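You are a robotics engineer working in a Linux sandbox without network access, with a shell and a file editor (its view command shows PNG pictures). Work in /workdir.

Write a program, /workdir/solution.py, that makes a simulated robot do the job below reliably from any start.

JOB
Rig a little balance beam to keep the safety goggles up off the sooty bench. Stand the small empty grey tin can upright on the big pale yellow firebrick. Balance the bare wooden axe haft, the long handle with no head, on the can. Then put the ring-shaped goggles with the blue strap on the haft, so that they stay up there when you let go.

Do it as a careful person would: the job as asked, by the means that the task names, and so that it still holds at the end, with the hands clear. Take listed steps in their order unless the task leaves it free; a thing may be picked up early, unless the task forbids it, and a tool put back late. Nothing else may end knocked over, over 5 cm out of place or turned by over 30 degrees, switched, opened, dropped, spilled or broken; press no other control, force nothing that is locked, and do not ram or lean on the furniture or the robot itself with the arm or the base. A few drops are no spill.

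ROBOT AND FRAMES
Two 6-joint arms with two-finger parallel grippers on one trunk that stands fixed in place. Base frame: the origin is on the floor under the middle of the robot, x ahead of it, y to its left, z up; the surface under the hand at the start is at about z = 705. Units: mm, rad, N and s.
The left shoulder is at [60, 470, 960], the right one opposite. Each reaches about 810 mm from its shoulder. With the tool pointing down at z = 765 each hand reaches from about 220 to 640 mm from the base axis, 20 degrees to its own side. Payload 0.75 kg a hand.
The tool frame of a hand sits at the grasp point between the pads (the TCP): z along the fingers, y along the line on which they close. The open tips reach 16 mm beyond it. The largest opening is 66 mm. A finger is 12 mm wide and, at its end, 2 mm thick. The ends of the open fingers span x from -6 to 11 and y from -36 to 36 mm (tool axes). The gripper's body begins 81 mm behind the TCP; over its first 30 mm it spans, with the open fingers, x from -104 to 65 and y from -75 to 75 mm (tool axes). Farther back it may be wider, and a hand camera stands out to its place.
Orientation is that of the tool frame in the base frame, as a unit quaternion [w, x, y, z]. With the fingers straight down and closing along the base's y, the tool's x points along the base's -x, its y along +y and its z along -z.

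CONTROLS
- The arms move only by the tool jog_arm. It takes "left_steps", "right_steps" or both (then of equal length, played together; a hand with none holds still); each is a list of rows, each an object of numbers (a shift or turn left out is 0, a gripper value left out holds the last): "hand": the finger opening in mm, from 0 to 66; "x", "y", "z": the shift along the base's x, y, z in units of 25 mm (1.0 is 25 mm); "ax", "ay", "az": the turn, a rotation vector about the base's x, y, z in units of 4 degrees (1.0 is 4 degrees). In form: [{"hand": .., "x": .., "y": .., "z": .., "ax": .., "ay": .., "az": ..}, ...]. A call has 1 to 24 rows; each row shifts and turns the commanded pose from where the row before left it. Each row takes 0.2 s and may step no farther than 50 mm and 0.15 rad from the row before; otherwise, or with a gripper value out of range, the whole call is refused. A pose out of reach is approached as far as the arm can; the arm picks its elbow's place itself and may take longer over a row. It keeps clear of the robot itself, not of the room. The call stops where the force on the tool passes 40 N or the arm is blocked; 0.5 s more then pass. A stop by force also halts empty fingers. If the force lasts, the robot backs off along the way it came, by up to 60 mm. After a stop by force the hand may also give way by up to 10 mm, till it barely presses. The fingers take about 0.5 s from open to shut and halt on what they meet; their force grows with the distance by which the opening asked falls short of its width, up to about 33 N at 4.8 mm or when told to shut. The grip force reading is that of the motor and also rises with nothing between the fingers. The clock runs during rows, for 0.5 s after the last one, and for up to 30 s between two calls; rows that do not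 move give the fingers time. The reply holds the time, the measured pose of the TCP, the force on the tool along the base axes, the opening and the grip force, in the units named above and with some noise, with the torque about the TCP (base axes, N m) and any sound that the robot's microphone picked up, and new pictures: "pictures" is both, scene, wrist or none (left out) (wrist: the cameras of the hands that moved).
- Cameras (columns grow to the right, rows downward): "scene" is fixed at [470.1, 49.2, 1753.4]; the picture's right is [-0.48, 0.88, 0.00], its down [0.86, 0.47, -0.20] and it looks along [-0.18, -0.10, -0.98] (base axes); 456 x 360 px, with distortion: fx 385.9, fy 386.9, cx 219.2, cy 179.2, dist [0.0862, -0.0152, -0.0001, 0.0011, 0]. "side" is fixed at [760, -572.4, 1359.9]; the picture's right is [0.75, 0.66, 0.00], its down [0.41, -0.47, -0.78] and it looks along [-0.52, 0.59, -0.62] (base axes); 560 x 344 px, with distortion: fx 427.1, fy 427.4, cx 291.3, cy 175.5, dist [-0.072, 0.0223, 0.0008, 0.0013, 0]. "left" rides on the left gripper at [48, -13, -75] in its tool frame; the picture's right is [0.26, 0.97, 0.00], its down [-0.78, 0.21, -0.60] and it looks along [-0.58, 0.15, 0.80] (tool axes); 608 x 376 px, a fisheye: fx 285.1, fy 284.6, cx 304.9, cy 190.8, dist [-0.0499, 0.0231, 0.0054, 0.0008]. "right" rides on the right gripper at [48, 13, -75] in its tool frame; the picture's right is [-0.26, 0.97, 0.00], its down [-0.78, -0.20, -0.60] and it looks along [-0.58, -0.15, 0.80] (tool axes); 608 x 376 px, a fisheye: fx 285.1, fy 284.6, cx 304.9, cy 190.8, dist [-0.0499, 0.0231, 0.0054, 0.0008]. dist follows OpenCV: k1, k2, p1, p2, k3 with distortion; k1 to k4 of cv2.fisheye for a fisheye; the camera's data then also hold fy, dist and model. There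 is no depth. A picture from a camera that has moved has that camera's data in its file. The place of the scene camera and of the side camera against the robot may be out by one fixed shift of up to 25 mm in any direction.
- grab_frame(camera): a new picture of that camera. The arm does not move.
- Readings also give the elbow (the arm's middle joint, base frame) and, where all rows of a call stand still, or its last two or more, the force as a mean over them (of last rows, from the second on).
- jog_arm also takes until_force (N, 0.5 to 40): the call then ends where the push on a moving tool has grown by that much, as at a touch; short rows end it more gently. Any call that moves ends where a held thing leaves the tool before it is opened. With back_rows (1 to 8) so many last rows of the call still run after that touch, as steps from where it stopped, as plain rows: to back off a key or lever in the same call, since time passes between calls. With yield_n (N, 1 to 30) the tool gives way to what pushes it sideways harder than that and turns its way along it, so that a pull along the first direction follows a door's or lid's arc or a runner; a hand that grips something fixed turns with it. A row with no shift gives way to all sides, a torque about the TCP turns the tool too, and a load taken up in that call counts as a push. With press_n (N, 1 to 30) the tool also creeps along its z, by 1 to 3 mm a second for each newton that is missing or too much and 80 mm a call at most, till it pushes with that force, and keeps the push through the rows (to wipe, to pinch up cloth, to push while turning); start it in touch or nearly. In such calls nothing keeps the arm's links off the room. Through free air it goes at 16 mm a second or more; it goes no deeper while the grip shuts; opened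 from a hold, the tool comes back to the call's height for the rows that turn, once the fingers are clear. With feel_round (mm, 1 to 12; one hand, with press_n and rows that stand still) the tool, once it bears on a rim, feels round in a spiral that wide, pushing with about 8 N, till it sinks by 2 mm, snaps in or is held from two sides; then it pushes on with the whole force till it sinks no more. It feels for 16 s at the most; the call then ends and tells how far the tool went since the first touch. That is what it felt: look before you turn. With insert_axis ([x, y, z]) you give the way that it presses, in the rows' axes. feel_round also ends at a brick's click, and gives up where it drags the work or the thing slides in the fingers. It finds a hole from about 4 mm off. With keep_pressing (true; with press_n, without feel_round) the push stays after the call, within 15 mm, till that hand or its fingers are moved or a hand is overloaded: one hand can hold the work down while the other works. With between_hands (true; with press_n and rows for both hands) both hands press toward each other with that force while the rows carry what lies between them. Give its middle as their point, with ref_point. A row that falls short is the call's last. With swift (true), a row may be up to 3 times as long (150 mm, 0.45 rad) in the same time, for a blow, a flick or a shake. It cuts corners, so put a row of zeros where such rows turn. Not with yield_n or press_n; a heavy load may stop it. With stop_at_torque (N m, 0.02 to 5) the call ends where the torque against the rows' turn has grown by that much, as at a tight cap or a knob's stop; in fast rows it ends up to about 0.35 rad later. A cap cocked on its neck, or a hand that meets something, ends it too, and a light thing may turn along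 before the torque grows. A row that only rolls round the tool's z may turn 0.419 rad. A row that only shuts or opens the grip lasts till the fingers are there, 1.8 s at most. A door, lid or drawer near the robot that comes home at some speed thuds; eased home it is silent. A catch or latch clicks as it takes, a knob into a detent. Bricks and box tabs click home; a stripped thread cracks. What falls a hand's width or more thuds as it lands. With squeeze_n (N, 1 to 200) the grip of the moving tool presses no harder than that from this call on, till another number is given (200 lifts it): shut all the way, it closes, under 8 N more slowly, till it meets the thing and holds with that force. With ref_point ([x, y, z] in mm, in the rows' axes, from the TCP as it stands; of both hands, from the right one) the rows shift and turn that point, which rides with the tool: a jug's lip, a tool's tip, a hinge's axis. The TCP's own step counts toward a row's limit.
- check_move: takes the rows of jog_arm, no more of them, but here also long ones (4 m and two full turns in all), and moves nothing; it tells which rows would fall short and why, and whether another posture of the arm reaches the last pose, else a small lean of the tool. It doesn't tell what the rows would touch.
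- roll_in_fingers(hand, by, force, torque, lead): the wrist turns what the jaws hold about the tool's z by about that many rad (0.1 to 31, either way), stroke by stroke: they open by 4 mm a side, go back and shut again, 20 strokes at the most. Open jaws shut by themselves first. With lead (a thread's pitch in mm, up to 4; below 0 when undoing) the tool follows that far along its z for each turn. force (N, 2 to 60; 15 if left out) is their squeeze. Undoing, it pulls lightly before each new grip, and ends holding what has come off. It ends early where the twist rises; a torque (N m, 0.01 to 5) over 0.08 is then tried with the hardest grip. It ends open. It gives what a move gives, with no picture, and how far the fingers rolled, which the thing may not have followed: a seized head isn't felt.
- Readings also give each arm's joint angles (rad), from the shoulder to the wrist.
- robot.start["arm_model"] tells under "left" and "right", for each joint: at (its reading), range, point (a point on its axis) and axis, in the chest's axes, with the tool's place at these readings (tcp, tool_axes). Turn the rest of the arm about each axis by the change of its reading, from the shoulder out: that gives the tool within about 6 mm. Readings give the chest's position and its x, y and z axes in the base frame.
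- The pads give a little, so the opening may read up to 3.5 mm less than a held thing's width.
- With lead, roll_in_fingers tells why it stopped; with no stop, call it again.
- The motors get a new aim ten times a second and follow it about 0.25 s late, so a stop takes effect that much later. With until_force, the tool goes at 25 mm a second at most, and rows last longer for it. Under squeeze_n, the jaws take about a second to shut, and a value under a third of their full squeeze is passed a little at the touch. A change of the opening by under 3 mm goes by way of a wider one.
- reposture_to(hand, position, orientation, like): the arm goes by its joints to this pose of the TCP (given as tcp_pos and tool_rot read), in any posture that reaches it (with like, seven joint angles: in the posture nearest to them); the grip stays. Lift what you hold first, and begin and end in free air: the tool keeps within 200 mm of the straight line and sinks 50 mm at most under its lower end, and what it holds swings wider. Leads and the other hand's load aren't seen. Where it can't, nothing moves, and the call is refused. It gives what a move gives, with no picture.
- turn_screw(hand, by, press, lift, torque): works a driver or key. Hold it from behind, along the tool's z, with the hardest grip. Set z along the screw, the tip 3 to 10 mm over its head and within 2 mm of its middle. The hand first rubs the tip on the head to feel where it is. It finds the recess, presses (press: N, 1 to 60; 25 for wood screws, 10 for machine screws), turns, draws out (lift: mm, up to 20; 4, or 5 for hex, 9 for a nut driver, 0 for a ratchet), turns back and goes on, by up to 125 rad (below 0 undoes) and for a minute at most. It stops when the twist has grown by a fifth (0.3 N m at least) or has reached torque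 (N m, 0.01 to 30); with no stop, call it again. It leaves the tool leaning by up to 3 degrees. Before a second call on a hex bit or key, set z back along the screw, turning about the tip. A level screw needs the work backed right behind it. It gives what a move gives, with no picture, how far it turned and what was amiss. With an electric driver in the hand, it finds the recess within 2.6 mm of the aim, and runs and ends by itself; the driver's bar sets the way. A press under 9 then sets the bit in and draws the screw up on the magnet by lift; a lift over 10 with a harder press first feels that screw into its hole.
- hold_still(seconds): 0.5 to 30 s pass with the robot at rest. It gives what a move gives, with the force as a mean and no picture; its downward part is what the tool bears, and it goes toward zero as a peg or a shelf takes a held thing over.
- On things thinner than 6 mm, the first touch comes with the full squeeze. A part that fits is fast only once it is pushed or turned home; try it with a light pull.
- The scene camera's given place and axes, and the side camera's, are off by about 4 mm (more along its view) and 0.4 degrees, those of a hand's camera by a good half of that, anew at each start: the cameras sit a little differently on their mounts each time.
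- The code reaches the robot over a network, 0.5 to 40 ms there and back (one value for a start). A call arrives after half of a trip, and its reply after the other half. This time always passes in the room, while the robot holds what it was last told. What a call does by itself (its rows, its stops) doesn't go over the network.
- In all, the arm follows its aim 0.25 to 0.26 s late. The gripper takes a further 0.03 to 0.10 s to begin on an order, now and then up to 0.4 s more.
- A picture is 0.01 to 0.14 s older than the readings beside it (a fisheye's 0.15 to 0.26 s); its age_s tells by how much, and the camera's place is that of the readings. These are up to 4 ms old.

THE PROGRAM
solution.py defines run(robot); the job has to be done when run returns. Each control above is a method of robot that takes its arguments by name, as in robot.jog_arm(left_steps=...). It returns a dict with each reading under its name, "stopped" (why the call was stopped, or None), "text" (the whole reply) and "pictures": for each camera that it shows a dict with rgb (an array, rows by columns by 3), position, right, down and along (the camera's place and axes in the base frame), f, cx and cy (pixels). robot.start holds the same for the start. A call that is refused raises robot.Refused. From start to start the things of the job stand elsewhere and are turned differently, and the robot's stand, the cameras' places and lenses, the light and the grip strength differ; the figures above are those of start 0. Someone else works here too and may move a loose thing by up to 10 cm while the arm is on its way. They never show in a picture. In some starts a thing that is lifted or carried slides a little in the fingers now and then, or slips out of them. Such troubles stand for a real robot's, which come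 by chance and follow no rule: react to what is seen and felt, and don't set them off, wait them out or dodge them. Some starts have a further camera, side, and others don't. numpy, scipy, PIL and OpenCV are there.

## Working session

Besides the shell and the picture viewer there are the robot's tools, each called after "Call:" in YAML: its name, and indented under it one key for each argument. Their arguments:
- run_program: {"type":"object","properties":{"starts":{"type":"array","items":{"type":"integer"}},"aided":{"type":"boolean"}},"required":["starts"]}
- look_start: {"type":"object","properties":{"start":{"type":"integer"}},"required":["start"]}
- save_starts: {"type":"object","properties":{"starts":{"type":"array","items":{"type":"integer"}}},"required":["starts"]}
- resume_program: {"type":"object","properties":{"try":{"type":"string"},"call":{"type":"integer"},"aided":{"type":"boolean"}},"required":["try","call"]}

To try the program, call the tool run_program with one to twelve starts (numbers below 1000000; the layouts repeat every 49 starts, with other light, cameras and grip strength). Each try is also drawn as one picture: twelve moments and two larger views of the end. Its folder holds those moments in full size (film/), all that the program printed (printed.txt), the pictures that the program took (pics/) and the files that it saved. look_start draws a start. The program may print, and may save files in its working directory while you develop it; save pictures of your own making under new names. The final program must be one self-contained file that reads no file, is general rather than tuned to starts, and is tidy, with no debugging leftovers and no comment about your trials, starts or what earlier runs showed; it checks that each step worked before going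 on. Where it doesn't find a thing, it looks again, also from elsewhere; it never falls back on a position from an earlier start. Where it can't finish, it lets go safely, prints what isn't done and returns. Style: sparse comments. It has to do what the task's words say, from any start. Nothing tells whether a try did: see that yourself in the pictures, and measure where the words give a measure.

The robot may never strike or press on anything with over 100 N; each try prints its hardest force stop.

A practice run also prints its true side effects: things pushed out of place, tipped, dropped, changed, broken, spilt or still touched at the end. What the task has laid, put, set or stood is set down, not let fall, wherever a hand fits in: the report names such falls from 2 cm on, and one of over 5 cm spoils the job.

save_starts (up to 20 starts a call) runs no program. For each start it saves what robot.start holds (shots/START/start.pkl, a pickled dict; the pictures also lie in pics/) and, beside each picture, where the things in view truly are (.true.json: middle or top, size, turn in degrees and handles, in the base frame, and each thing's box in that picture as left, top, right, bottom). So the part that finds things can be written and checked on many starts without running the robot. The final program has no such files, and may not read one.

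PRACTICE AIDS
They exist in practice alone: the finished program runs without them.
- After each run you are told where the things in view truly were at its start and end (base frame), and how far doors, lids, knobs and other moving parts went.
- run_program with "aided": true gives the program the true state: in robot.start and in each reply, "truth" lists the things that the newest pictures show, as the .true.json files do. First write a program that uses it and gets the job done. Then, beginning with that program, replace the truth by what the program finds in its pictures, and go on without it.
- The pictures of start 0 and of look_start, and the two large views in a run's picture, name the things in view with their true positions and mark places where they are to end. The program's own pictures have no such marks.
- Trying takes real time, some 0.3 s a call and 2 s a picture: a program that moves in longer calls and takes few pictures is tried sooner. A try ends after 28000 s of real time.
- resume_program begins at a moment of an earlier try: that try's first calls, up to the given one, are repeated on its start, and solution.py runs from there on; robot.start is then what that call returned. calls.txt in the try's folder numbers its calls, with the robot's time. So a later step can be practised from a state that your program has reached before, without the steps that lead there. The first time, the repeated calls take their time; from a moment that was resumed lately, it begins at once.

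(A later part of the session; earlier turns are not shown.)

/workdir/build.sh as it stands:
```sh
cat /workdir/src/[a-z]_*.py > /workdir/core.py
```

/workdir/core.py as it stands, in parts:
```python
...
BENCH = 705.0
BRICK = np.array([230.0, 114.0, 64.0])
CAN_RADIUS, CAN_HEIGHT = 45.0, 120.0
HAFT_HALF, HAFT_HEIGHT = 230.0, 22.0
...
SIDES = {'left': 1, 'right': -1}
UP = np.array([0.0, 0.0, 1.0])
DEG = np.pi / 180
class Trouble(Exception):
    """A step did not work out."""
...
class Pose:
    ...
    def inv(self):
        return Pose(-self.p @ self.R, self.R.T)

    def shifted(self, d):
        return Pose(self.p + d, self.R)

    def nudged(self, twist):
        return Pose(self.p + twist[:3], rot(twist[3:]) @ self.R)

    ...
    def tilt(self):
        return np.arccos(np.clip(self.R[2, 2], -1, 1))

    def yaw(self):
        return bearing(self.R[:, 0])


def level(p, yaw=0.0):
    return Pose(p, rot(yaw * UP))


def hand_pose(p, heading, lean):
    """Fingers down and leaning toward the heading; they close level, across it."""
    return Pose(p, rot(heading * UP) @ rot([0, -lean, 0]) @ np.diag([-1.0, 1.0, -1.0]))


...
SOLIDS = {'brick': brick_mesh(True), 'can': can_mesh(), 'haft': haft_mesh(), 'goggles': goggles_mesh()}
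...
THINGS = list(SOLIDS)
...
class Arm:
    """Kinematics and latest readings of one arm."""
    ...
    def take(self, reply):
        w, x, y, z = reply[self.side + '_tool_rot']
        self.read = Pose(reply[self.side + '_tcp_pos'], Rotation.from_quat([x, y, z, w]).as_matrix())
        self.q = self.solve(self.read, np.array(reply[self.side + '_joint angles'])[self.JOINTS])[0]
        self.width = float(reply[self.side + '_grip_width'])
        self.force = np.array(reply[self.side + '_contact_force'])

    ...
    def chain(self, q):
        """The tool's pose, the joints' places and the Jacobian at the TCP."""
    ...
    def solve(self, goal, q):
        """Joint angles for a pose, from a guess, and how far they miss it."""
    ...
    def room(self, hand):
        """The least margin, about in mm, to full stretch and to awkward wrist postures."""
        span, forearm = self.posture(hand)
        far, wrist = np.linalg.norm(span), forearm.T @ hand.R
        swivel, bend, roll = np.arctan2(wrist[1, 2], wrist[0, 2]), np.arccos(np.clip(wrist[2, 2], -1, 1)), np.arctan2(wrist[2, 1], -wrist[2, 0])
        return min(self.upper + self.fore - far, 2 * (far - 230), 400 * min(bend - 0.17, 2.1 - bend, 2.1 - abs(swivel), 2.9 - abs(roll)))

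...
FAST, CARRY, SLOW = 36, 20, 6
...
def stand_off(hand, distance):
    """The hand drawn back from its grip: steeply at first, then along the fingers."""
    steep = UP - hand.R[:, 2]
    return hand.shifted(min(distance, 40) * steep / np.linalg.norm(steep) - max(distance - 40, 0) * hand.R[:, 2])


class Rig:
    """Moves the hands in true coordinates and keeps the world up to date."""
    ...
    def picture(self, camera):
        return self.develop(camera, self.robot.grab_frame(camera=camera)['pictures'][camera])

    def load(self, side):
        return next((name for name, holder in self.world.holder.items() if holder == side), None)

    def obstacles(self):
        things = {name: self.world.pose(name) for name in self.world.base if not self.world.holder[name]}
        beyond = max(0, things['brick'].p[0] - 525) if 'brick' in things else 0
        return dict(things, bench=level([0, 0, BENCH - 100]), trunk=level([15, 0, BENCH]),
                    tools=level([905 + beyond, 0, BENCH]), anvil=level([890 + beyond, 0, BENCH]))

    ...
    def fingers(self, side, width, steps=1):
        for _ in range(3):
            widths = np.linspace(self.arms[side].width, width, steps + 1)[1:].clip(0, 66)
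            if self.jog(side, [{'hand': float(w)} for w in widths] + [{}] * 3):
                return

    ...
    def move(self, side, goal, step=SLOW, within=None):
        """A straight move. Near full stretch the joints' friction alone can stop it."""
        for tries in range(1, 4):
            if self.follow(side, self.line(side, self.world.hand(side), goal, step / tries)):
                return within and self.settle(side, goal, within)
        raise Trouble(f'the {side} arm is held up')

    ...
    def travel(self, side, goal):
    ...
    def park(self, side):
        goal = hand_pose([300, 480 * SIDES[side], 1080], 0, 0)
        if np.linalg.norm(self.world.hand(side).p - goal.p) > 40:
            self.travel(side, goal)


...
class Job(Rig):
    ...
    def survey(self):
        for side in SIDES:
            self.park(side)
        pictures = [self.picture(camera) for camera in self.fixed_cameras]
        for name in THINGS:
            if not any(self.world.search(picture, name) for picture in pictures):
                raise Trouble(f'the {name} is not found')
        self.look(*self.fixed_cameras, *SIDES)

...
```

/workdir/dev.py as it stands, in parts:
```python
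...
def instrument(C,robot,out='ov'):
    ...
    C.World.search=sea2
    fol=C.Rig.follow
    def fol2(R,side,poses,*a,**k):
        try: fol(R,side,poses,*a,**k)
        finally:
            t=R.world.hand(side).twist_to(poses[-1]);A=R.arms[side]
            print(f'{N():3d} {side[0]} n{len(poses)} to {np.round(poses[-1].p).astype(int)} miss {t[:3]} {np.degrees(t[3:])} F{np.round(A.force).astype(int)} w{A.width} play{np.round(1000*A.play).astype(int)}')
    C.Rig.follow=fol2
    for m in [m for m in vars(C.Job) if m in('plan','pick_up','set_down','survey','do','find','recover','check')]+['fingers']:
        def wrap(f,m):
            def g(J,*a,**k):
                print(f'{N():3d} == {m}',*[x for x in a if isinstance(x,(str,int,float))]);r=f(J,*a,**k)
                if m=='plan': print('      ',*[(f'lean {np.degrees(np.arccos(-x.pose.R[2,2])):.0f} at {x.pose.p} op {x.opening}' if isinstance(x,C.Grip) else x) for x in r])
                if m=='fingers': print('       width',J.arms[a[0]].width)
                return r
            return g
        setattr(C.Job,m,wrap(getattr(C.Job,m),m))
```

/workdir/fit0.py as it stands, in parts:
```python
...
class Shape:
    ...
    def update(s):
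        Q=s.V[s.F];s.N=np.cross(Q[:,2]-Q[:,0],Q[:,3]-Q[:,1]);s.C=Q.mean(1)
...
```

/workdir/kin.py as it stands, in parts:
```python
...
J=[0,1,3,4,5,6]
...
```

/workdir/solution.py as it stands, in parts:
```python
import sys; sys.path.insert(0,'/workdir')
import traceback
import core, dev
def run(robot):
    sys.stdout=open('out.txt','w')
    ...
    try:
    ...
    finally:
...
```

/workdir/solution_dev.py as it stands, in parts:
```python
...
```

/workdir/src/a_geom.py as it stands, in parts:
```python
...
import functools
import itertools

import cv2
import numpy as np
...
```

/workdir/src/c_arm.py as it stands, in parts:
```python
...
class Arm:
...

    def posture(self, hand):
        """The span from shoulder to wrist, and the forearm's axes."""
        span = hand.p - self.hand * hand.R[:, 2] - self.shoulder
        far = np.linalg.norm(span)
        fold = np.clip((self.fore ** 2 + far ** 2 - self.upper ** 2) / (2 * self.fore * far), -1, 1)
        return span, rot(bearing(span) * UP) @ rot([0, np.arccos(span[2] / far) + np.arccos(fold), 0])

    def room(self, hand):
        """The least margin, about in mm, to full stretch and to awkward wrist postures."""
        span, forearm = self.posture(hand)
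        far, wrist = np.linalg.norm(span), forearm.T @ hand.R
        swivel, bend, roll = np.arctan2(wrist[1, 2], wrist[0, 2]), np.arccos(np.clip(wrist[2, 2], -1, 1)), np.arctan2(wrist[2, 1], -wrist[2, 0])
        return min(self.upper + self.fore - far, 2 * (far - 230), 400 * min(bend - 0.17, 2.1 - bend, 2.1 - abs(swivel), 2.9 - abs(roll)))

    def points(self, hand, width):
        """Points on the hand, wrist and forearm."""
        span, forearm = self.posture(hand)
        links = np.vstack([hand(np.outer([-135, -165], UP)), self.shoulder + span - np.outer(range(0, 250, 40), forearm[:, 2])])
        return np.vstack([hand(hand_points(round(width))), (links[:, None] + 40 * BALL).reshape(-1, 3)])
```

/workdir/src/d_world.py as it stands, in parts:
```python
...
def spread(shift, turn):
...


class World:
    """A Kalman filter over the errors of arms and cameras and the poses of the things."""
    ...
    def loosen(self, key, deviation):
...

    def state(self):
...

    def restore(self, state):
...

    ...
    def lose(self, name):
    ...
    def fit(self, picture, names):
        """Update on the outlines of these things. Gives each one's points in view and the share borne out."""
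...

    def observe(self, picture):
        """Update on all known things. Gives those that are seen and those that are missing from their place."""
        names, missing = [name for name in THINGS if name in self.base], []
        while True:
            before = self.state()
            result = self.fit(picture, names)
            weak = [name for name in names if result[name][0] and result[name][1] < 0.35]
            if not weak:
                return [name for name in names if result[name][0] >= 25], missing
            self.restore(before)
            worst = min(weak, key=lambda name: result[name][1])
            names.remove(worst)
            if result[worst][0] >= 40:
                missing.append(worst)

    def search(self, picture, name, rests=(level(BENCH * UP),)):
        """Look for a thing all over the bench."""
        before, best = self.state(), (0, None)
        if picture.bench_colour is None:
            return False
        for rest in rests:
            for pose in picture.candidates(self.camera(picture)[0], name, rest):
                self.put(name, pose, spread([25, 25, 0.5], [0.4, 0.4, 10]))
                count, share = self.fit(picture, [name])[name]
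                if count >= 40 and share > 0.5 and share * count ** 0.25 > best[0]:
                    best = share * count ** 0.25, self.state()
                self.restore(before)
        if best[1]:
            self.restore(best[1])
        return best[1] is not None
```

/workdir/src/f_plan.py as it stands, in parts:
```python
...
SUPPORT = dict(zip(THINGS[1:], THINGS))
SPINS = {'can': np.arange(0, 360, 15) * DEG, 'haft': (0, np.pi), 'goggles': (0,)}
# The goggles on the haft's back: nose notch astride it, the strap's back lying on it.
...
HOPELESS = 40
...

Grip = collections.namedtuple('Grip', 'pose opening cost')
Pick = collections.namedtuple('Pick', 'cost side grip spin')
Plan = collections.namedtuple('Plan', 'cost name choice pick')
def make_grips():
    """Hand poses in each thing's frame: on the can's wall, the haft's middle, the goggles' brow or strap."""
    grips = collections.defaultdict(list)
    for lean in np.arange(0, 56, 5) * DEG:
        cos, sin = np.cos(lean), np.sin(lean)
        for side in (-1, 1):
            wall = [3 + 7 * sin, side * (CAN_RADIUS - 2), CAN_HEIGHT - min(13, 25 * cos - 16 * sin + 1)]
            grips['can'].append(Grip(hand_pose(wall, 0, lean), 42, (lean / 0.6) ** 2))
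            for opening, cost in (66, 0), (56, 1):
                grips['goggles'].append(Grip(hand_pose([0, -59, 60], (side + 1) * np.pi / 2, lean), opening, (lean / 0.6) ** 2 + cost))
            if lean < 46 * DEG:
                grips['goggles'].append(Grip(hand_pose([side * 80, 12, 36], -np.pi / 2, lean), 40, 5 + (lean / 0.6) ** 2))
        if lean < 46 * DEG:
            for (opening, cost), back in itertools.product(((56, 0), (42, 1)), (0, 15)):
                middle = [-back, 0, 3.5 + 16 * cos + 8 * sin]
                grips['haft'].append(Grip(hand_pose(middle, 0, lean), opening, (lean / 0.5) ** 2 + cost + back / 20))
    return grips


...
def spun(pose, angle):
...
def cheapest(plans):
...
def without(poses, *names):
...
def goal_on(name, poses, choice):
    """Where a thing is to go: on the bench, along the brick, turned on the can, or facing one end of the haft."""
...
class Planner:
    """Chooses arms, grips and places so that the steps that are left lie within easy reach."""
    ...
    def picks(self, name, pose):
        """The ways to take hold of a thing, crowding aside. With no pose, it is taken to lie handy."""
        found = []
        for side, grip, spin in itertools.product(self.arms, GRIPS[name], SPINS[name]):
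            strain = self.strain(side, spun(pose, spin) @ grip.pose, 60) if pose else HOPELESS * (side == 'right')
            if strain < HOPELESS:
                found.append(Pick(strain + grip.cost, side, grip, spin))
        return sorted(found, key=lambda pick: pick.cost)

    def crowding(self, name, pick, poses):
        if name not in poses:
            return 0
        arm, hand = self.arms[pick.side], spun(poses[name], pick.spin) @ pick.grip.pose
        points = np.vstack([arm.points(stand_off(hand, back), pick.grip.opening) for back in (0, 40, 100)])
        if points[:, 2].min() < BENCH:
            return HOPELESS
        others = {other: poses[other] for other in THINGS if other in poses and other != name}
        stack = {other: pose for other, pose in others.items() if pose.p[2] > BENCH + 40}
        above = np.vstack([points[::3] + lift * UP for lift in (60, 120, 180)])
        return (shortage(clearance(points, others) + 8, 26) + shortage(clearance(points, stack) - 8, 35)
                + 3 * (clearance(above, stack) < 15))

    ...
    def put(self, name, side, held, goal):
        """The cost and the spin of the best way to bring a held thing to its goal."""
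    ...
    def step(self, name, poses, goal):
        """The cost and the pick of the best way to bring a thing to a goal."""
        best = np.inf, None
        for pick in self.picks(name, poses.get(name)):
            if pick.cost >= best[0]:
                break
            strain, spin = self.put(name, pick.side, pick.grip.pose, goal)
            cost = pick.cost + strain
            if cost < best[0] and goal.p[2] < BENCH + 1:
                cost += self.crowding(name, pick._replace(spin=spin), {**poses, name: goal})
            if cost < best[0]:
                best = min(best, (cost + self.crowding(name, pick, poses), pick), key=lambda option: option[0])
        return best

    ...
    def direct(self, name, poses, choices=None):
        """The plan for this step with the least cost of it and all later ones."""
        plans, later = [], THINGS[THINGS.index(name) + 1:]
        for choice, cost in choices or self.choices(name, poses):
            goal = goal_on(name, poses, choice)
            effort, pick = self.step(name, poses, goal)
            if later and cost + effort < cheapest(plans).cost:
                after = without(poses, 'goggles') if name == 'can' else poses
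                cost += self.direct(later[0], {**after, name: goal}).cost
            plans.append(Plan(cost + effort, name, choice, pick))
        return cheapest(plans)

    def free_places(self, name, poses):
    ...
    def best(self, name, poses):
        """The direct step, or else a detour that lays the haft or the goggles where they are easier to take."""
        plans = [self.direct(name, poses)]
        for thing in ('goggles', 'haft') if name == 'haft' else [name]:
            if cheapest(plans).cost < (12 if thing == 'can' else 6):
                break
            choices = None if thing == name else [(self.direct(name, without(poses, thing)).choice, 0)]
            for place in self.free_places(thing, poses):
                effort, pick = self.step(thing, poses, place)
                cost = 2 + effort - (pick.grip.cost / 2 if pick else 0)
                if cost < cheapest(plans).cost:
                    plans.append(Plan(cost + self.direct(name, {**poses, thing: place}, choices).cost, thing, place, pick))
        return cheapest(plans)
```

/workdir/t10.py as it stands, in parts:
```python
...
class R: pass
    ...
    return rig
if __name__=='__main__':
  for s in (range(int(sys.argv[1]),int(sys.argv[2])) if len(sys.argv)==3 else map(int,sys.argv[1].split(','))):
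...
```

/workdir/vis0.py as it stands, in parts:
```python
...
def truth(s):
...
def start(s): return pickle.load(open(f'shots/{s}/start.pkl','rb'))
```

```bash
cd /workdir; python - <<'E'
s=open('src/d_world.py').read()
i,j=s.index("    def observe(self, picture):"),s.index("    def search(self")
s=s[:i]+'''    def refit(self, picture, name, names, before, result):
        """Try whether the picture is better explained if a thing has been moved or has slid in the fingers."""
        steady, (count, share) = self.state(), result[name]
        self.restore(before)
        points = self.pose(name)(SOLIDS[name].points)
        self.loosen(name, spread(8, 9) if self.holder[name] else spread([40, 40, 0.5], [0.3, 0.3, 12]))
        jolted, again = self.state(), self.fit(picture, names)
        shift = np.linalg.norm(self.pose(name)(SOLIDS[name].points) - points, axis=1).mean()
        if again[name][1] > max(share + 0.1, 0.6) and again[name][0] > max(0.6 * count, 40) and shift > 6:
            return jolted, again
        self.restore(steady)
        return before, result

    def observe(self, picture):
        """Update on all known things. Gives those that are seen and those that are missing from their place."""
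        names, missing, before = [name for name in THINGS if name in self.base], [], self.state()
        result = self.fit(picture, names)
        for name in sorted(names, key=lambda name: result[name][1]):
            if result[name][0] >= 30 and result[name][1] < (0.86 if name == 'haft' else 0.65):
                before, result = self.refit(picture, name, names, before, result)
        while True:
            weak = [name for name in names if result[name][0] and result[name][1] < 0.35]
            if not weak:
                return [name for name in names if result[name][0] >= 25], missing
            worst = min(weak, key=lambda name: result[name][1])
            names.remove(worst)
            if result[worst][0] >= 40:
                missing.append(worst)
            self.restore(before)
            result = self.fit(picture, names)

'''+s[j:]
open('src/d_world.py','w').write(s)

s=open('src/f_plan.py').read()
s=s.replace("'Grip', 'pose opening cost')","'Grip', 'pose width opening cost')")
s=s.replace("Grip(hand_pose(wall, 0, lean), 42,","Grip(hand_pose(wall, 0, lean), 3, 42,")
s=s.replace("np.pi / 2, lean), opening, (lean / 0.6)","np.pi / 2, lean), 42, opening, (lean / 0.6)")
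s=s.replace("-np.pi / 2, lean), 40, 5 +","-np.pi / 2, lean), 3, 40, 5 +")
s=s.replace("Grip(hand_pose(middle, 0, lean), opening,","Grip(hand_pose(middle, 0, lean), 29, opening,")
s=s.replace("        best = np.inf, None\n","        best = HOPELESS, None\n")
s=s.replace('''            if later and cost + effort < cheapest(plans).cost:
                after = without(poses, 'goggles') if name == 'can' else poses
                cost += self.direct(later[0], {**after, name: goal}).cost
            plans.append(Plan(cost + effort, name, choice, pick))
''','''            if pick and cost + effort < cheapest(plans).cost:
                if later:
                    after = without(poses, 'goggles') if name == 'can' else poses
                    cost += min(self.direct(later[0], {**after, name: goal}).cost, HOPELESS)
                plans.append(Plan(cost + effort, name, choice, pick))
''')
s=s.replace('''            choices = None if thing == name else [(self.direct(name, without(poses, thing)).choice, 0)]
            for place in self.free_places(thing, poses):
                effort, pick = self.step(thing, poses, place)
                cost = 2 + effort - (pick.grip.cost / 2 if pick else 0)
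                if cost < cheapest(plans).cost:
                    plans.append(Plan(cost + self.direct(name, {**poses, thing: place}, choices).cost, thing, place, pick))
''','''            unhindered = self.direct(name, without(poses, thing))
            choices = [(unhindered.choice, 0)] if thing != name else None
            for place in self.free_places(thing, poses):
                if unhindered.cost + 2.5 >= cheapest(plans).cost:
                    break
                effort, pick = self.step(thing, poses, place)
                if pick:
                    cost = 2 + effort - pick.grip.cost / 2 + self.direct(name, {**poses, thing: place}, choices).cost
                    plans.append(Plan(cost, thing, place, pick))
''')
s=s.replace('''        stack = {other: pose for other, pose in others.items() if pose.p[2] > BENCH + 40}
''','''        stack = {other: pose for other, pose in others.items() if pose.p[2] > max(BENCH + 40, poses[name].p[2] - 20)}
''')
s=s.replace("if pose else HOPELESS * (side == 'right')","if pose else HOPELESS * (side == 'right' and name == 'goggles')")
open('src/f_plan.py','w').write(s)
E
cat > src/g_job.py <<'E'
# ---------------------------------------------------------------- the job

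class Job(Rig):

    def __init__(self, robot):
        super().__init__(robot)
        self.way_back = None

    def look(self, *cameras):
        """Update from these cameras. Gives the things seen and the things missing from their place."""
        world, seen, missing = self.world, set(), set()
        for name in world.base:
            world.loosen(name, spread(0.8, 0.8) if world.holder[name] else spread([0.3, 0.3, 0.05], [0.02, 0.02, 0.15]))
        for camera in cameras:
            here, gone = world.observe(self.picture(camera))
            seen.update(here)
            missing.update(gone)
        return seen, missing - seen

    def search(self, name, cameras):
        return any(self.world.search(self.picture(camera), name) for camera in cameras)

    def find(self, name):
        """Search with the arms parked, then with the hand cameras from over the bench."""
        if self.search(name, [*self.fixed_cameras, *SIDES]):
            return
        for side, sign in SIDES.items():
            for y in (480, 260, 60):
                self.travel(side, hand_pose([330, sign * y, 1030], 0, -10 * DEG))
                if self.search(name, [side, *self.fixed_cameras]):
                    return self.park(side)
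            self.park(side)
        raise Trouble(f'the {name} is not found')

    def survey(self):
        for side in SIDES:
            self.park(side)
        cameras = [*self.fixed_cameras, *SIDES]
        for name in self.look(*cameras)[1] if self.world.base else ():
            self.world.lose(name)
        unknown = [name for name in THINGS if name not in self.world.base]
        for name in unknown:
            self.find(name)
        if unknown:
            self.look(*cameras)

    def in_place(self, name):
        """Whether a thing, and all under it, rests where it should."""
        if name == 'brick':
            return name in self.world.base
        if name not in self.world.base or self.world.holder[name] or not self.in_place(SUPPORT[name]):
            return False
        pose = self.world.pose(name)
        x, y, z = np.abs(self.world.pose(SUPPORT[name]).inv()(pose.p) - HEIGHTS[SUPPORT[name]] * UP)
        if name == 'can':
            return x < 80 and y < 22 and z < 10 and pose.tilt() < 10 * DEG
        return np.hypot(x, y) < 22 and z < 10 if name == 'haft' else np.hypot(x, y) < 60 and z < 40

    def pick_up(self, name, pick):
        world, side, grip = self.world, pick.side, pick.grip
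        planned = self.obstacles()

        def aim(back):
            return stand_off(spun(world.pose(name), pick.spin) @ grip.pose, back)

        self.fingers(side, grip.opening)
        self.travel(side, aim(100))
        for back, cameras in (45, self.fixed_cameras), (0, ()), (0, ()):
            if name not in self.look(side, *cameras)[0]:
                world.lose(name)
                raise Trouble(f'the {name} is not where it was')
            for other in world.base:
                if np.linalg.norm(world.pose(other).p - planned[other].p) > 25:
                    raise Trouble(f'the {other} has moved')
            self.move(side, aim(back), 10, within=1.5)
        self.way_back, self.opening = world.hand(side), grip.opening
        self.fingers(side, 0)
        self.grip_width = self.arms[side].width
        if not 0.4 * grip.width < self.grip_width < grip.width + 10:
            self.fingers(side, grip.opening)
            world.lose(name)
            raise Trouble(f'the fingers missed the {name}')
        world.put(name, world.pose(name), spread(2, 2), side)
        self.look(side)
        self.move(side, world.hand(side).shifted(25 * UP), 8)
        world.loosen(name, spread(2, 3))
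        if name not in self.look(side, *self.fixed_cameras)[0]:
            raise Trouble(f'the {name} is not seen in the hand')

    def check_load(self, name, side, under, cameras=()):
        """Look at the held thing and at what it is to go on."""
        seen, missing = self.look(side, *cameras)
        if name not in seen:
            raise Trouble(f'the {name} is not seen in the hand')
        if under in missing and cameras:
            self.world.lose(under)
            self.search(under, [*cameras, side])
        if under and not self.in_place(under):
            raise Trouble(f'the {under} is out of place')

    def set_down(self, name, side, choice):
        world = self.world
        under = None if isinstance(choice, Pose) else SUPPORT[name]

        def goal():
            return goal_on(name, self.obstacles(), choice)

        def held():
            return world.pose(name).inv() @ world.hand(side)

        def aim(height):
            return spun(goal(), spin).shifted(height * UP) @ held()

        for _ in range(3):
            spin = Planner(self.arms).put(name, side, held(), goal())[1]
            above = aim(35)
            if self.arms[side].room(above) < 10:
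                raise Trouble(f'the place for the {name} is out of reach')
            self.travel(side, above)
            world.loosen(name, spread(2, 2))
            self.check_load(name, side, under, self.fixed_cameras)
            if np.linalg.norm(aim(35).p - above.p) < 25:
                break
        for height in 14, 4, -0.5:
            self.move(side, aim(height), SLOW if height > 0 else 3, within=1.5)
            self.check_load(name, side, under)
        self.release(side, spun(goal(), spin))
        self.look(side)

    def release(self, side, pose):
        name = self.load(side)
        self.world.put(name, pose, spread([3, 3, 0.7], 3 if name == 'goggles' else [0.5, 0.5, 3]))
        self.fingers(side, self.opening, 5)
        self.move(side, stand_off(self.world.hand(side), 40), 8)
        self.move(side, self.world.hand(side).shifted(40 * UP), 15)

    def recover(self):
        """Put back what is held and draw the hands out of the work."""
        for side in SIDES:
            name, hand = self.load(side), self.world.hand(side)
            if name:
                self.travel(side, self.way_back.shifted(25 * UP))
                self.move(side, self.way_back, within=2)
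                self.release(side, self.world.pose(name))
            elif hand.p[2] < 860:
                self.move(side, stand_off(hand, 40), 10)
                self.move(side, self.world.hand(side).shifted((860 - hand.p[2]) * UP), 20)

    def do_step(self, name):
        plan = Planner(self.arms).best(name, self.obstacles())
        if not plan.pick:
            raise Trouble(f'there is no way to take the {name}')
        self.pick_up(plan.name, plan.pick)
        self.set_down(plan.name, plan.pick.side, plan.choice)

    def left_to_do(self):
        return [name for name in SUPPORT if not self.in_place(name)]


def run(robot):
    job, troubles = Job(robot), 0
    for _ in range(20):
        try:
            job.recover()
            job.survey()
            if not job.left_to_do() or troubles > 8:
                break
            job.do_step(job.left_to_do()[0])
        except (Trouble, robot.Refused) as trouble:
            troubles += 1
            print('Trouble:', trouble)
    for name in job.left_to_do():
        print(f'Not done: the {name} is not on the {SUPPORT[name]}.')
E
python - <<'E'
s=open('/workdir/src/f_plan.py').read()
s=s.replace("SPINS = {","HEIGHTS = {'brick': BRICK[2], 'can': CAN_HEIGHT - 1, 'haft': HAFT_HEIGHT}\nSPINS = {")
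open('/workdir/src/f_plan.py','w').write(s)
s=open('/workdir/dev.py').read()
s=s.replace("""        try: fol(R,side,poses,*a,**k)
""","""        try:
            r=fol(R,side,poses,*a,**k)
            if not r: print('STOP',robot.log[-1][2]['stopped'])
            return r
""")
i=s.index("    for m in [m for m in vars(C.Job)")
s=s[:i]+'''    best=C.Planner.best
    def best2(P,name,poses):
        t=time.time();r=best(P,name,poses);k=r.pick
        print('PLAN',r.name,f'c{r.cost:.1f}',f'ASIDE{r.choice.p}{np.degrees(r.choice.yaw()):.0f}' if isinstance(r.choice,C.Pose) else r.choice and round(r.choice,2),k and f'{k.side} lean {np.degrees(np.arccos(-k.grip.pose.R[2,2])):.0f} at {k.grip.pose.p} op {k.grip.opening}',f'{time.time()-t:.0f}s')
        return r
    C.Planner.best=best2
    ref=C.World.refit
    def ref2(W,pic,name,names,before,result):
        r=ref(W,pic,name,names,before,result)
        if r[0] is not before: print('REFIT',name,pic.name,np.round(result[name],2).tolist(),np.round(r[1][name],2).tolist())
        last.update(r[1]);return r
    C.World.refit=ref2
    for m in [m for m in vars(C.Job) if m in('pick_up','set_down','survey','find','release')]+['fingers']:
        def wrap(f,m):
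            def g(J,*a,**k):
                print(f'{N():3d} == {m}',*[x for x in a if isinstance(x,(str,int))],flush=True);r=f(J,*a,**k)
                if m=='fingers': print('       width',J.arms[a[0]].width)
                return r
            return g
        setattr(C.Job,m,wrap(getattr(C.Job,m),m))
'''
open('/workdir/dev.py','w').write(s)
E
sh build.sh; python t10.py 2,47,23; cmp solution.py solution_dev.py
```

```text
 2|c r -28 l40 o42 c4 rm 218  72|g l ASIDE[400 350]-150 l25 o66 c5 rm 128  65|h r  60 l40 o56 c2 rm  93  68|g l  90 l 0 o66 c0 rm 153  84 15s
47|c r   0 l45 o42 c7 rm 109  60|h l 128 l35 o56 c10 rm 115  62|g l -90 l45 o40 c7 rm 197  64 28s
23|c r -56 l30 o42 c10 rm 175  75|h l ASIDE[330   0]90 l 5 o56 c5 rm 205  77|h r  68 l35 o56 c3 rm  88  71|g l  90 l45 o66 c2 rm 135  70 17s
```

Call:
run_program:
  starts: [0,7,9,14,47,23]
  aided: true

```text
start 0: the program ran to its end; ended at 0 s after 0 calls; force stops 0; side effects: none; picture: runs/011_start0/film.png
truly, at the start (base frame, mm): tin water can middle [393.0, -308.0, 765.0], turned -74.0 degrees; yellow firebrick middle [486.0, -65.0, 737.0], turned -76.0 degrees; hickory axe haft middle [347.0, 172.0, 716.0], turned 95.0 degrees; safety goggles middle [506.0, 234.0, 742.0], turned -88.0 degrees
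truly, at the end (base frame, mm): tin water can middle [393.0, -308.0, 765.0], turned -74.0 degrees; yellow firebrick middle [486.0, -65.0, 737.0], turned -76.0 degrees; hickory axe haft middle [347.0, 172.0, 716.0], turned 95.0 degrees; safety goggles middle [506.0, 234.0, 742.0], turned -88.0 degrees
Traceback (most recent call last):

start 7: the program ran to its end; ended at 0 s after 0 calls; force stops 0; side effects: none; picture: runs/011_start7/film.png
truly, at the start (base frame, mm): tin water can middle [474.0, -337.0, 765.0], turned -2.0 degrees; yellow firebrick middle [494.0, -61.0, 737.0], turned 95.0 degrees; hickory axe haft middle [310.0, -235.0, 716.0], turned -90.0 degrees; safety goggles middle [481.0, 223.0, 742.0], turned -62.0 degrees; centre punch middle [635.0, 50.0, 711.0], turned 0.0 degrees; forge door middle [735.0, -600.0, 887.0], turned to 0.0 degrees (shut 0.0, open 100.0); round hot punch middle [680.0, 15.0, 714.0], turned 0.0 degrees; beeswax tin middle [380.0, -620.0, 716.0], turned -90.0 degrees; cross-pein hammer middle [665.0, 340.0, 721.0], turned -90.0 degrees
truly, at the end (base frame, mm): tin water can middle [474.0, -337.0, 765.0], turned -2.0 degrees; yellow firebrick middle [494.0, -61.0, 737.0], turned 95.0 degrees; hickory axe haft middle [310.0, -235.0, 716.0], turned -90.0 degrees; safety goggles middle [481.0, 223.0, 742.0], turned -62.0 degrees; centre punch middle [635.0, 50.0, 711.0], turned 0.0 degrees; forge door middle [735.0, -600.0, 887.0], turned to 0.0 degrees (shut 0.0, open 100.0); round hot punch middle [680.0, 15.0, 714.0], turned 0.0 degrees; beeswax tin middle [380.0, -620.0, 716.0], turned -90.0 degrees; cross-pein hammer middle [665.0, 340.0, 721.0], turned -90.0 degrees
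truly, parts that move: forge door turns from 0 (shut) to 100 (open) degrees: 0 at the start, 0 to 0 on the way, 0 at the end
Traceback (most recent call last):

start 9: the program ran to its end; ended at 0 s after 0 calls; force stops 0; side effects: none; picture: runs/011_start9/film.png
truly, at the start (base frame, mm): tin water can middle [436.0, -363.0, 765.0], turned -137.0 degrees; yellow firebrick middle [518.0, -18.0, 737.0], turned -93.0 degrees; hickory axe haft middle [372.0, 251.0, 716.0], turned 91.0 degrees; safety goggles middle [502.0, 241.0, 742.0], turned -8.0 degrees; centre punch middle [635.0, 50.0, 711.0], turned 0.0 degrees; cross-pein hammer middle [665.0, 340.0, 721.0], turned -90.0 degrees; round hot punch middle [680.0, 15.0, 714.0], turned 0.0 degrees
truly, at the end (base frame, mm): tin water can middle [436.0, -363.0, 765.0], turned -137.0 degrees; yellow firebrick middle [518.0, -18.0, 737.0], turned -93.0 degrees; hickory axe haft middle [372.0, 251.0, 716.0], turned 91.0 degrees; safety goggles middle [502.0, 241.0, 742.0], turned -8.0 degrees; centre punch middle [635.0, 50.0, 711.0], turned 0.0 degrees; cross-pein hammer middle [665.0, 340.0, 721.0], turned -90.0 degrees; round hot punch middle [680.0, 15.0, 714.0], turned 0.0 degrees
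Traceback (most recent call last):

start 14: the program ran to its end; ended at 0 s after 0 calls; force stops 0; side effects: none; picture: runs/011_start14/film.png
truly, at the start (base frame, mm): tin water can middle [512.0, -270.0, 765.0], turned 97.0 degrees; yellow firebrick middle [490.0, -46.0, 737.0], turned -107.0 degrees; hickory axe haft middle [355.0, -262.0, 716.0], turned -92.0 degrees; safety goggles middle [487.0, 278.0, 742.0], turned 64.0 degrees; lid middle [755.0, -310.0, 781.0], turned -90.0 degrees; forge door middle [735.0, -600.0, 887.0], turned to 0.0 degrees (shut 0.0, open 100.0); centre punch middle [635.0, 50.0, 711.0], turned 0.0 degrees; beeswax tin middle [380.0, -620.0, 716.0], turned -90.0 degrees; ball-pein hammer middle [650.0, -267.0, 717.0], turned 90.0 degrees; borax tub middle [755.0, -310.0, 744.0], turned -90.0 degrees; round hot punch middle [680.0, 15.0, 714.0], turned 0.0 degrees; bottom fuller middle [750.0, -200.0, 749.0], turned -90.0 degrees; cross-pein hammer middle [665.0, 340.0, 721.0], turned -90.0 degrees
truly, at the end (base frame, mm): tin water can middle [512.0, -270.0, 765.0], turned 97.0 degrees; yellow firebrick middle [490.0, -46.0, 737.0], turned -107.0 degrees; hickory axe haft middle [355.0, -262.0, 716.0], turned -92.0 degrees; safety goggles middle [487.0, 278.0, 742.0], turned 64.0 degrees; lid middle [755.0, -310.0, 781.0], turned -90.0 degrees; forge door middle [735.0, -600.0, 887.0], turned to 0.0 degrees (shut 0.0, open 100.0); centre punch middle [635.0, 50.0, 711.0], turned 0.0 degrees; beeswax tin middle [380.0, -620.0, 716.0], turned -90.0 degrees; ball-pein hammer middle [650.0, -267.0, 717.0], turned 90.0 degrees; borax tub middle [755.0, -310.0, 744.0], turned -90.0 degrees; round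 hot punch middle [680.0, 15.0, 714.0], turned 0.0 degrees; bottom fuller middle [750.0, -200.0, 749.0], turned -90.0 degrees; cross-pein hammer middle [665.0, 340.0, 721.0], turned -90.0 degrees
truly, parts that move: forge door turns from 0 (shut) to 100 (open) degrees: 0 at the start, 0 to 0 on the way, 0 at the end
Traceback (most recent call last):

start 47: the program ran to its end; ended at 0 s after 0 calls; force stops 0; side effects: none; picture: runs/011_start47/film.png
truly, at the start (base frame, mm): tin water can middle [538.0, -340.0, 765.0], turned 80.0 degrees; yellow firebrick middle [539.0, 16.0, 737.0], turned 74.0 degrees; hickory axe haft middle [396.0, 242.0, 716.0], turned 87.0 degrees; safety goggles middle [540.0, 260.0, 742.0], turned 1.0 degrees
truly, at the end (base frame, mm): tin water can middle [538.0, -340.0, 765.0], turned 80.0 degrees; yellow firebrick middle [539.0, 16.0, 737.0], turned 74.0 degrees; hickory axe haft middle [396.0, 242.0, 716.0], turned 87.0 degrees; safety goggles middle [540.0, 260.0, 742.0], turned 1.0 degrees
Traceback (most recent call last):

start 23: the program ran to its end; ended at 0 s after 0 calls; force stops 0; side effects: none; picture: runs/011_start23/film.png
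truly, at the start (base frame, mm): tin water can middle [429.0, -376.0, 765.0], turned -94.0 degrees; yellow firebrick middle [503.0, -95.0, 737.0], turned -102.0 degrees; hickory axe haft middle [337.0, 198.0, 716.0], turned 85.0 degrees; safety goggles middle [499.0, 174.0, 742.0], turned -177.0 degrees
truly, at the end (base frame, mm): tin water can middle [429.0, -376.0, 765.0], turned -94.0 degrees; yellow firebrick middle [503.0, -95.0, 737.0], turned -102.0 degrees; hickory axe haft middle [337.0, 198.0, 716.0], turned 85.0 degrees; safety goggles middle [499.0, 174.0, 742.0], turned -177.0 degrees
Traceback (most recent call last):
```

```bash
cd /workdir; cat runs/011_start0/out.txt
```

```text
  0 == survey
Traceback (most recent call last):
  File "solution.py", line 8, in run
    core.run(robot)
    ~~~~~~~~^^^^^^^
  File "/workdir/core.py", line 1207, in run
    job.survey()
    ~~~~~~~~~~^^
  File "/workdir/dev.py", line 82, in g
    print(f'{N():3d} == {m}',*[x for x in a if isinstance(x,(str,int))],flush=True);r=f(J,*a,**k)
                                                                                      ~^^^^^^^^^^
  File "/workdir/core.py", line 1079, in survey
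    self.park(side)
    ~~~~~~~~~^^^^^^
  File "/workdir/core.py", line 876, in park
    self.travel(side, goal)
    ~~~~~~~~~~~^^^^^^^^^^^^
  File "/workdir/core.py", line 865, in travel
    margin, way = self.route(side, self.world.hand(side), goal)
                  ~~~~~~~~~~^^^^^^^^^^^^^^^^^^^^^^^^^^^^^^^^^^^
  File "/workdir/core.py", line 849, in route
    for z, near, far in itertools.product(np.arange(top, max(top, 1070) + 1, 25), exits(a), exits(b)):
                                                                                  ~~~~~^^^
  File "/workdir/core.py", line 842, in exits
    return [end] + [end.shifted(d * way) for d in (80, 170) for way in (inward, [0, arm.sign, 0])]
                    ~~~~~~~~~~~^^^^^^^^^
  File "/workdir/core.py", line 72, in shifted
    return Pose(self.p + d, self.R)
                ~~~~~~~^~~
ValueError: operands could not be broadcast together with shapes (3,) (240,) 
```

```bash
cd /workdir; sed -i 's/for way in (inward, \[0, arm.sign, 0\])\]/for way in (inward, flat(arm.sign * np.pi \/ 2))]/' src/e_rig.py; sh build.sh
cat > mock.py <<'E'
import sys,time,traceback
import core
from core import *
from vis0 import truth,start
key={'brick':'firebrick','can':'can','haft':'haft','goggles':'goggles'}
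class Mock:
    class Refused(Exception): pass
    def __init__(s,n):
        s.start=dict(start(n),pictures={});s.arms={k:Arm(k,s.start) for k in SIDES};s.state=dict(s.start);s.rows=0;s.w=3;s.room=99
        s.cmd={k:a.read for k,a in s.arms.items()}
    def jog_arm(s,**k):
        (n,rows),=k.items();side=n[:-6];A=s.arms[side];assert len(rows)<=24
        for r in rows:
            t=np.array([r.get(c,0) for c in('x','y','z','ax','ay','az')])*np.repeat([25,4*DEG],3)
            assert np.linalg.norm(t[:3])<=50 and np.linalg.norm(t[3:])<=.15
            s.cmd[side]=s.cmd[side].nudged(t);A.q,miss=A.solve(s.cmd[side],A.q);s.rows+=1
            if miss>3: print('  out of reach',miss)
            if np.any(A.q<A.limits[:,0]) or np.any(A.q>A.limits[:,1]): print('  limit',side,A.q.round(2))
            if 'hand' in r: s.state[side+'_grip_width']=max(r['hand'],s.w)
        p=A.chain(A.q)[0];x,y,z,w=Rotation.from_matrix(p.R).as_quat();q=np.zeros(7);q[A.JOINTS]=A.q
        s.state.update({side+'_tcp_pos':p.p,side+'_tool_rot':[w,x,y,z],side+'_joint angles':q,'stopped':None})
        return dict(s.state)
Arm.PLAY=Arm.PLAY*1e-3
def one(n):
    R=Mock(n);T=truth(n);out=[]
    def look(J,*c): return set(THINGS),set()
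    def find(J,name): t=T[key[name]];J.world.put(name,level([*t['centre'][:2],BENCH],t['yaw']*DEG),spread(1,1))
    Job.look,Job.find=look,find
    def pu(J,name,pick): R.w=pick.grip.width;out.append(f'|{name[0]} {pick.side[0]} l{np.degrees(np.arccos(-pick.grip.pose.R[2,2])):.0f} o{pick.grip.opening}');return PU(J,name,pick)
    Job.pick_up=pu
    def ro(J,side,a,b):
        r=RO(J,side,a,b);out.append(f'{r[0]:.0f}/{len(r[1])}' if r[0]<0 else f'{len(r[1])}');return r
    Rig.route=ro
    t=time.time();core.run(R);print(n,*out,f'rows {R.rows} {time.time()-t:.0f}s',flush=True)
PU,RO=Job.pick_up,Rig.route
if __name__=='__main__':
    for s in (range(int(sys.argv[1]),int(sys.argv[2])) if len(sys.argv)==3 else map(int,sys.argv[1].split(','))): one(s)
E
python -m cProfile -o /tmp/prof mock.py 0,7 ; python -c "
import pstats;pstats.Stats('/tmp/prof').sort_stats('cumtime').print_stats(28)" | cut -c1-130 | tail -32
```

```text
0 2 2 |c r l25 o42 2 3 2 |h l l35 o56 3 3 2 |g l l15 o66 2 4 2 rows 471 23s
7 2 2 |c r l20 o42 2 3 2 |g l l0 o66 2 2 2 |h r l25 o56 -3/3 4 2 |g l l45 o66 2 4 2 rows 642 29s

   ncalls  tottime  percall  cumtime  percall filename:lineno(function)
    535/1    0.010    0.000   52.485   52.485 {built-in method builtins.exec}
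        1    0.000    0.000   52.485   52.485 mock.py:1(<module>)
        2    0.000    0.000   51.424   25.712 mock.py:24(one)
        2    0.000    0.000   51.381   25.690 /workdir/core.py:1202(run)
        7    0.001    0.000   47.866    6.838 /workdir/core.py:1191(do_step)
        7    0.000    0.000   30.137    4.305 /workdir/core.py:1027(best)
   171/11    0.012    0.000   30.024    2.729 /workdir/core.py:1008(direct)
      502    0.361    0.001   29.958    0.060 /workdir/core.py:985(step)
    21201    0.123    0.000   21.344    0.001 /workdir/core.py:980(put)
340122/111426    0.390    0.000   21.322    0.000 {built-in method builtins.min}
    49788    0.192    0.000   21.095    0.000 /workdir/core.py:983(<genexpr>)
    32779    0.586    0.000   20.960    0.001 /workdir/core.py:953(strain)
   100697    3.204    0.000   19.276    0.000 /workdir/core.py:441(room)
       25    0.004    0.000   15.860    0.634 /workdir/core.py:863(travel)
   107358    4.488    0.000   13.376    0.000 /workdir/core.py:434(posture)
       90    0.121    0.001   11.955    0.133 /workdir/core.py:776(follow)
        7    0.002    0.000    9.871    1.410 /workdir/core.py:1143(set_down)
     2280    0.476    0.000    9.782    0.004 /workdir/core.py:422(solve)
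     6355    5.633    0.001    7.920    0.001 /workdir/core.py:702(gaps)
       25    0.003    0.000    7.892    0.316 mock.py:31(ro)
       25    0.013    0.001    7.889    0.316 /workdir/core.py:820(route)
        7    0.001    0.000    7.843    1.120 mock.py:29(pu)
        7    0.004    0.001    7.843    1.120 /workdir/core.py:1101(pick_up)
      100    0.175    0.002    7.553    0.076 /workdir/core.py:830(margin)
   302832    0.664    0.000    6.428    0.000 /workdir/core.py:31(rot)
     7080    1.509    0.000    6.101    0.001 /workdir/core.py:411(chain)
      111    0.008    0.000    6.071    0.055 /workdir/core.py:753(jog)
     2353    0.044    0.000    5.950    0.003 /workdir/core.py:825(free)
```

```bash
cd /workdir; python - <<'E'
s=open('src/c_arm.py').read()
i,j=s.index("    def posture(self, hand):"),s.index("    def points(self")
s=s[:i]+'''    def posture(self, hand):
        """The span from shoulder to wrist, and the forearm's axes."""
        span = hand.p - self.hand * hand.R[:, 2] - self.shoulder
        far, out = math.hypot(*span), math.atan2(span[1], span[0])
        fold = min(1, (self.fore ** 2 + far ** 2 - self.upper ** 2) / (2 * self.fore * far))
        pitch = math.acos(span[2] / far) + math.acos(max(fold, -1))
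        a, b, c, d = math.cos(out), math.sin(out), math.cos(pitch), math.sin(pitch)
        return span, np.array([[a * c, -b, a * d], [b * c, a, b * d], [-d, 0, c]])

    def room(self, hand):
        """The least margin, about in mm, to full stretch and to awkward wrist postures."""
        span, forearm = self.posture(hand)
        far, (x, y, z) = math.hypot(*span), (forearm.T @ hand.R).tolist()
        swivel, bend, roll = math.atan2(y[2], x[2]), math.atan2(math.hypot(x[2], y[2]), z[2]), math.atan2(z[1], -z[0])
        return min(self.upper + self.fore - far, 2 * (far - 230),
                   400 * min(bend - 0.17, 2.1 - bend, 2.1 - abs(swivel), 2.9 - abs(roll)))

'''+s[j:]
open('src/c_arm.py','w').write(s)
s=open('src/a_geom.py').read()
s=s.replace("import itertools\n","import itertools\nimport math\n")
open('src/a_geom.py','w').write(s)
E
sh build.sh; (python mock.py 0 25 > /tmp/p1.txt 2>&1 &  python mock.py 25 49 > /tmp/p2.txt 2>&1; wait); cat /tmp/p1.txt /tmp/p2.txt
```

```text
0 2 2 |c r l25 o42 2 3 2 |h l l35 o56 3 3 2 |g l l15 o66 2 4 2 rows 471 15s
1 2 2 |c r l30 o42 2 3 2 |h r l30 o56 2 4 2 |g l l40 o66 2 4 2 rows 507 12s
2 2 2 |c r l40 o42 2 3 2 |g l l25 o66 2 4 2 |h r l40 o56 2 4 2 |g l l0 o66 2 4 2 rows 655 14s
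3 2 2 |c r l45 o42 2 3 2 |h l l20 o56 3 4 2 |g l l0 o66 2 4 2 rows 534 13s
4 2 2 |c r l20 o42 2 3 2 |h r l25 o56 3 4 2 |g l l45 o66 2 4 2 rows 478 12s
5 2 2 |c r l35 o42 2 3 2 |g l l10 o66 2 4 2 |h l l40 o56 -6/4 4 2 |g l l35 o66 2 -0/5 2 rows 689 22s
6 2 2 |c r l40 o42 2 3 2 |h r l40 o56 2 3 2 |g l l50 o66 2 4 2 rows 457 9s
7 2 2 |c r l20 o42 2 3 2 |g l l0 o66 2 2 2 |h r l25 o56 -3/4 4 2 |g l l45 o66 2 4 2 rows 645 14s
8 2 2 |c r l55 o42 2 3 2 |g l l0 o40 2 2 2 |h l l20 o56 2 4 2 |g l l0 o66 2 4 2 rows 617 18s
9 2 2 |c r l40 o42 2 3 2 |g l l0 o66 2 4 2 |h l l45 o56 2 4 2 |g l l30 o66 2 5 2 rows 674 14s
10 2 2 |c r l25 o42 2 3 2 |g l l5 o66 2 2 2 |h r l25 o56 3 3 2 |g l l15 o66 2 4 2 rows 622 15s
11 2 2 |c r l35 o42 2 3 2 |h r l35 o56 3 3 2 |g l l35 o66 2 4 2 rows 461 7s
12 2 2 |c r l40 o42 2 3 2 |h r l40 o56 2 3 2 |g l l55 o66 2 4 2 rows 424 11s
13 2 2 |c r l30 o42 2 3 2 |h l l30 o56 3 3 2 |g l l15 o66 2 4 2 rows 441 13s
14 2 2 |c r l15 o42 2 3 2 |h r l20 o56 2 4 2 |g l l45 o66 2 5 2 rows 503 16s
15 2 2 |c r l40 o42 2 3 2 |g l l0 o66 2 2 2 |h r l45 o56 2 3 2 |g l l55 o66 2 4 2 rows 583 16s
16 2 2 |c r l35 o42 2 3 2 |h r l35 o56 -2/4 4 2 |g l l40 o66 2 4 2 rows 513 15s
17 2 2 |c r l45 o42 2 3 2 |h l l25 o56 2 3 2 |g l l20 o66 2 4 2 rows 427 15s
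18 2 2 |c r l30 o42 2 3 2 |h r l35 o56 2 4 2 |g l l50 o66 2 4 2 rows 503 7s
19 2 2 |c r l35 o42 2 3 2 |h r l40 o56 2 4 2 |g l l55 o66 2 4 2 rows 479 11s
20 2 2 |c r l45 o42 2 3 2 |h r l45 o56 2 3 2 |g l l40 o66 2 4 2 rows 426 8s
21 2 2 |c r l15 o42 2 3 2 |h r l25 o56 3 4 2 |g l l50 o66 3 4 2 rows 501 7s
22 2 2 |c r l25 o42 2 3 2 |h l l35 o56 3 3 2 |g l l20 o66 2 4 2 rows 434 11s
23 2 2 |c r l30 o42 2 3 2 |h l l5 o56 2 5 2 |h r l35 o56 3 3 2 |g l l45 o66 2 5 2 rows 664 19s
24 2 2 |c r l40 o42 2 3 2 |g l l0 o66 2 2 2 |h l l35 o56 2 3 2 |g l l20 o66 2 5 2 rows 589 17s
25 2 2 |c r l55 o42 2 4 2 |h l l30 o56 2 3 2 |g l l5 o66 2 5 2 rows 437 11s
26 2 2 |c r l55 o42 2 3 2 |h l l45 o56 4 3 2 |g l l10 o66 2 4 2 rows 508 16s
27 2 2 |c r l15 o42 2 3 2 |h l l25 o56 2 -2/5 2 |g l l10 o66 2 4 2 rows 447 12s
28 2 2 |c r l35 o42 2 3 2 |h r l40 o56 2 3 2 |g l l35 o66 2 4 2 rows 420 12s
29 2 2 |c r l25 o42 2 3 2 |h r l30 o56 2 4 2 |g l l40 o66 2 5 2 rows 495 8s
30 2 2 |c r l5 o42 2 3 2 |h r l15 o56 2 3 2 |g l l50 o66 -13/4 4 2 rows 436 10s
31 2 2 |c r l25 o42 2 3 2 |h l l25 o56 3 4 2 |g l l15 o66 2 4 2 rows 472 9s
32 2 2 |c r l10 o42 2 3 2 |h r l20 o56 2 4 2 |g l l55 o66 2 4 2 rows 518 8s
33 2 2 |c r l45 o42 2 3 2 |h r l45 o56 2 4 2 |g l l40 o66 2 4 2 rows 464 8s
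34 2 2 |c r l20 o42 2 3 2 |g l l5 o66 2 2 2 |h r l25 o56 2 3 2 |g l l45 o66 2 4 2 rows 598 12s
35 2 2 |c r l25 o42 2 3 2 |h r l25 o56 2 4 2 |g l l50 o66 2 4 2 rows 462 13s
36 2 2 |c r l45 o42 2 3 2 |h r l45 o56 2 3 2 |g l l45 o66 2 4 2 rows 423 9s
37 2 2 |c r l15 o42 2 3 2 |h r l25 o56 2 3 2 |g l l35 o66 2 5 2 rows 486 14s
38 2 2 |c r l35 o42 2 3 2 |h r l35 o56 2 3 2 |g l l40 o66 2 4 2 rows 422 10s
39 2 2 |c r l45 o42 2 3 2 |h l l15 o42 2 3 2 |g l l0 o66 2 4 2 rows 459 8s
40 2 2 |c r l40 o42 2 3 2 |g l l0 o66 2 2 2 |h r l40 o56 2 3 2 |g l l50 o66 2 4 2 rows 587 8s
41 2 2 |c r l35 o42 2 3 2 |g l l0 o66 2 2 2 |h r l40 o56 3 3 2 |g l l55 o66 2 4 2 rows 598 8s
42 2 2 |c r l25 o42 2 3 2 |h l l25 o56 4 4 2 |g l l10 o66 2 4 2 rows 519 9s
43 2 2 |c r l45 o42 2 3 2 |h l l35 o56 4 3 2 |g l l20 o66 2 -1/5 2 rows 442 11s
44 2 2 |c r l30 o42 2 3 2 |h r l30 o56 3 3 2 |g l l30 o66 2 4 2 rows 454 7s
45 2 2 |c r l30 o42 2 3 2 |g l l0 o66 2 2 2 |h r l30 o56 2 3 2 |g l l40 o66 2 4 2 rows 605 11s
46 2 2 |c r l40 o42 2 3 2 |h r l40 o56 2 4 2 |g l l30 o66 2 4 2 rows 495 14s
47 2 2 |c r l45 o42 2 3 2 |h l l35 o56 2 4 2 |g l l45 o40 2 4 2 rows 476 14s
48 2 2 |c r l45 o42 2 4 2 |h l l25 o56 3 4 2 |g l l25 o66 2 4 2 rows 485 10s
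```

```bash
cd /workdir; sh build.sh; cmp solution.py solution_dev.py; python -c "import core"
```

```text
(no output)
```

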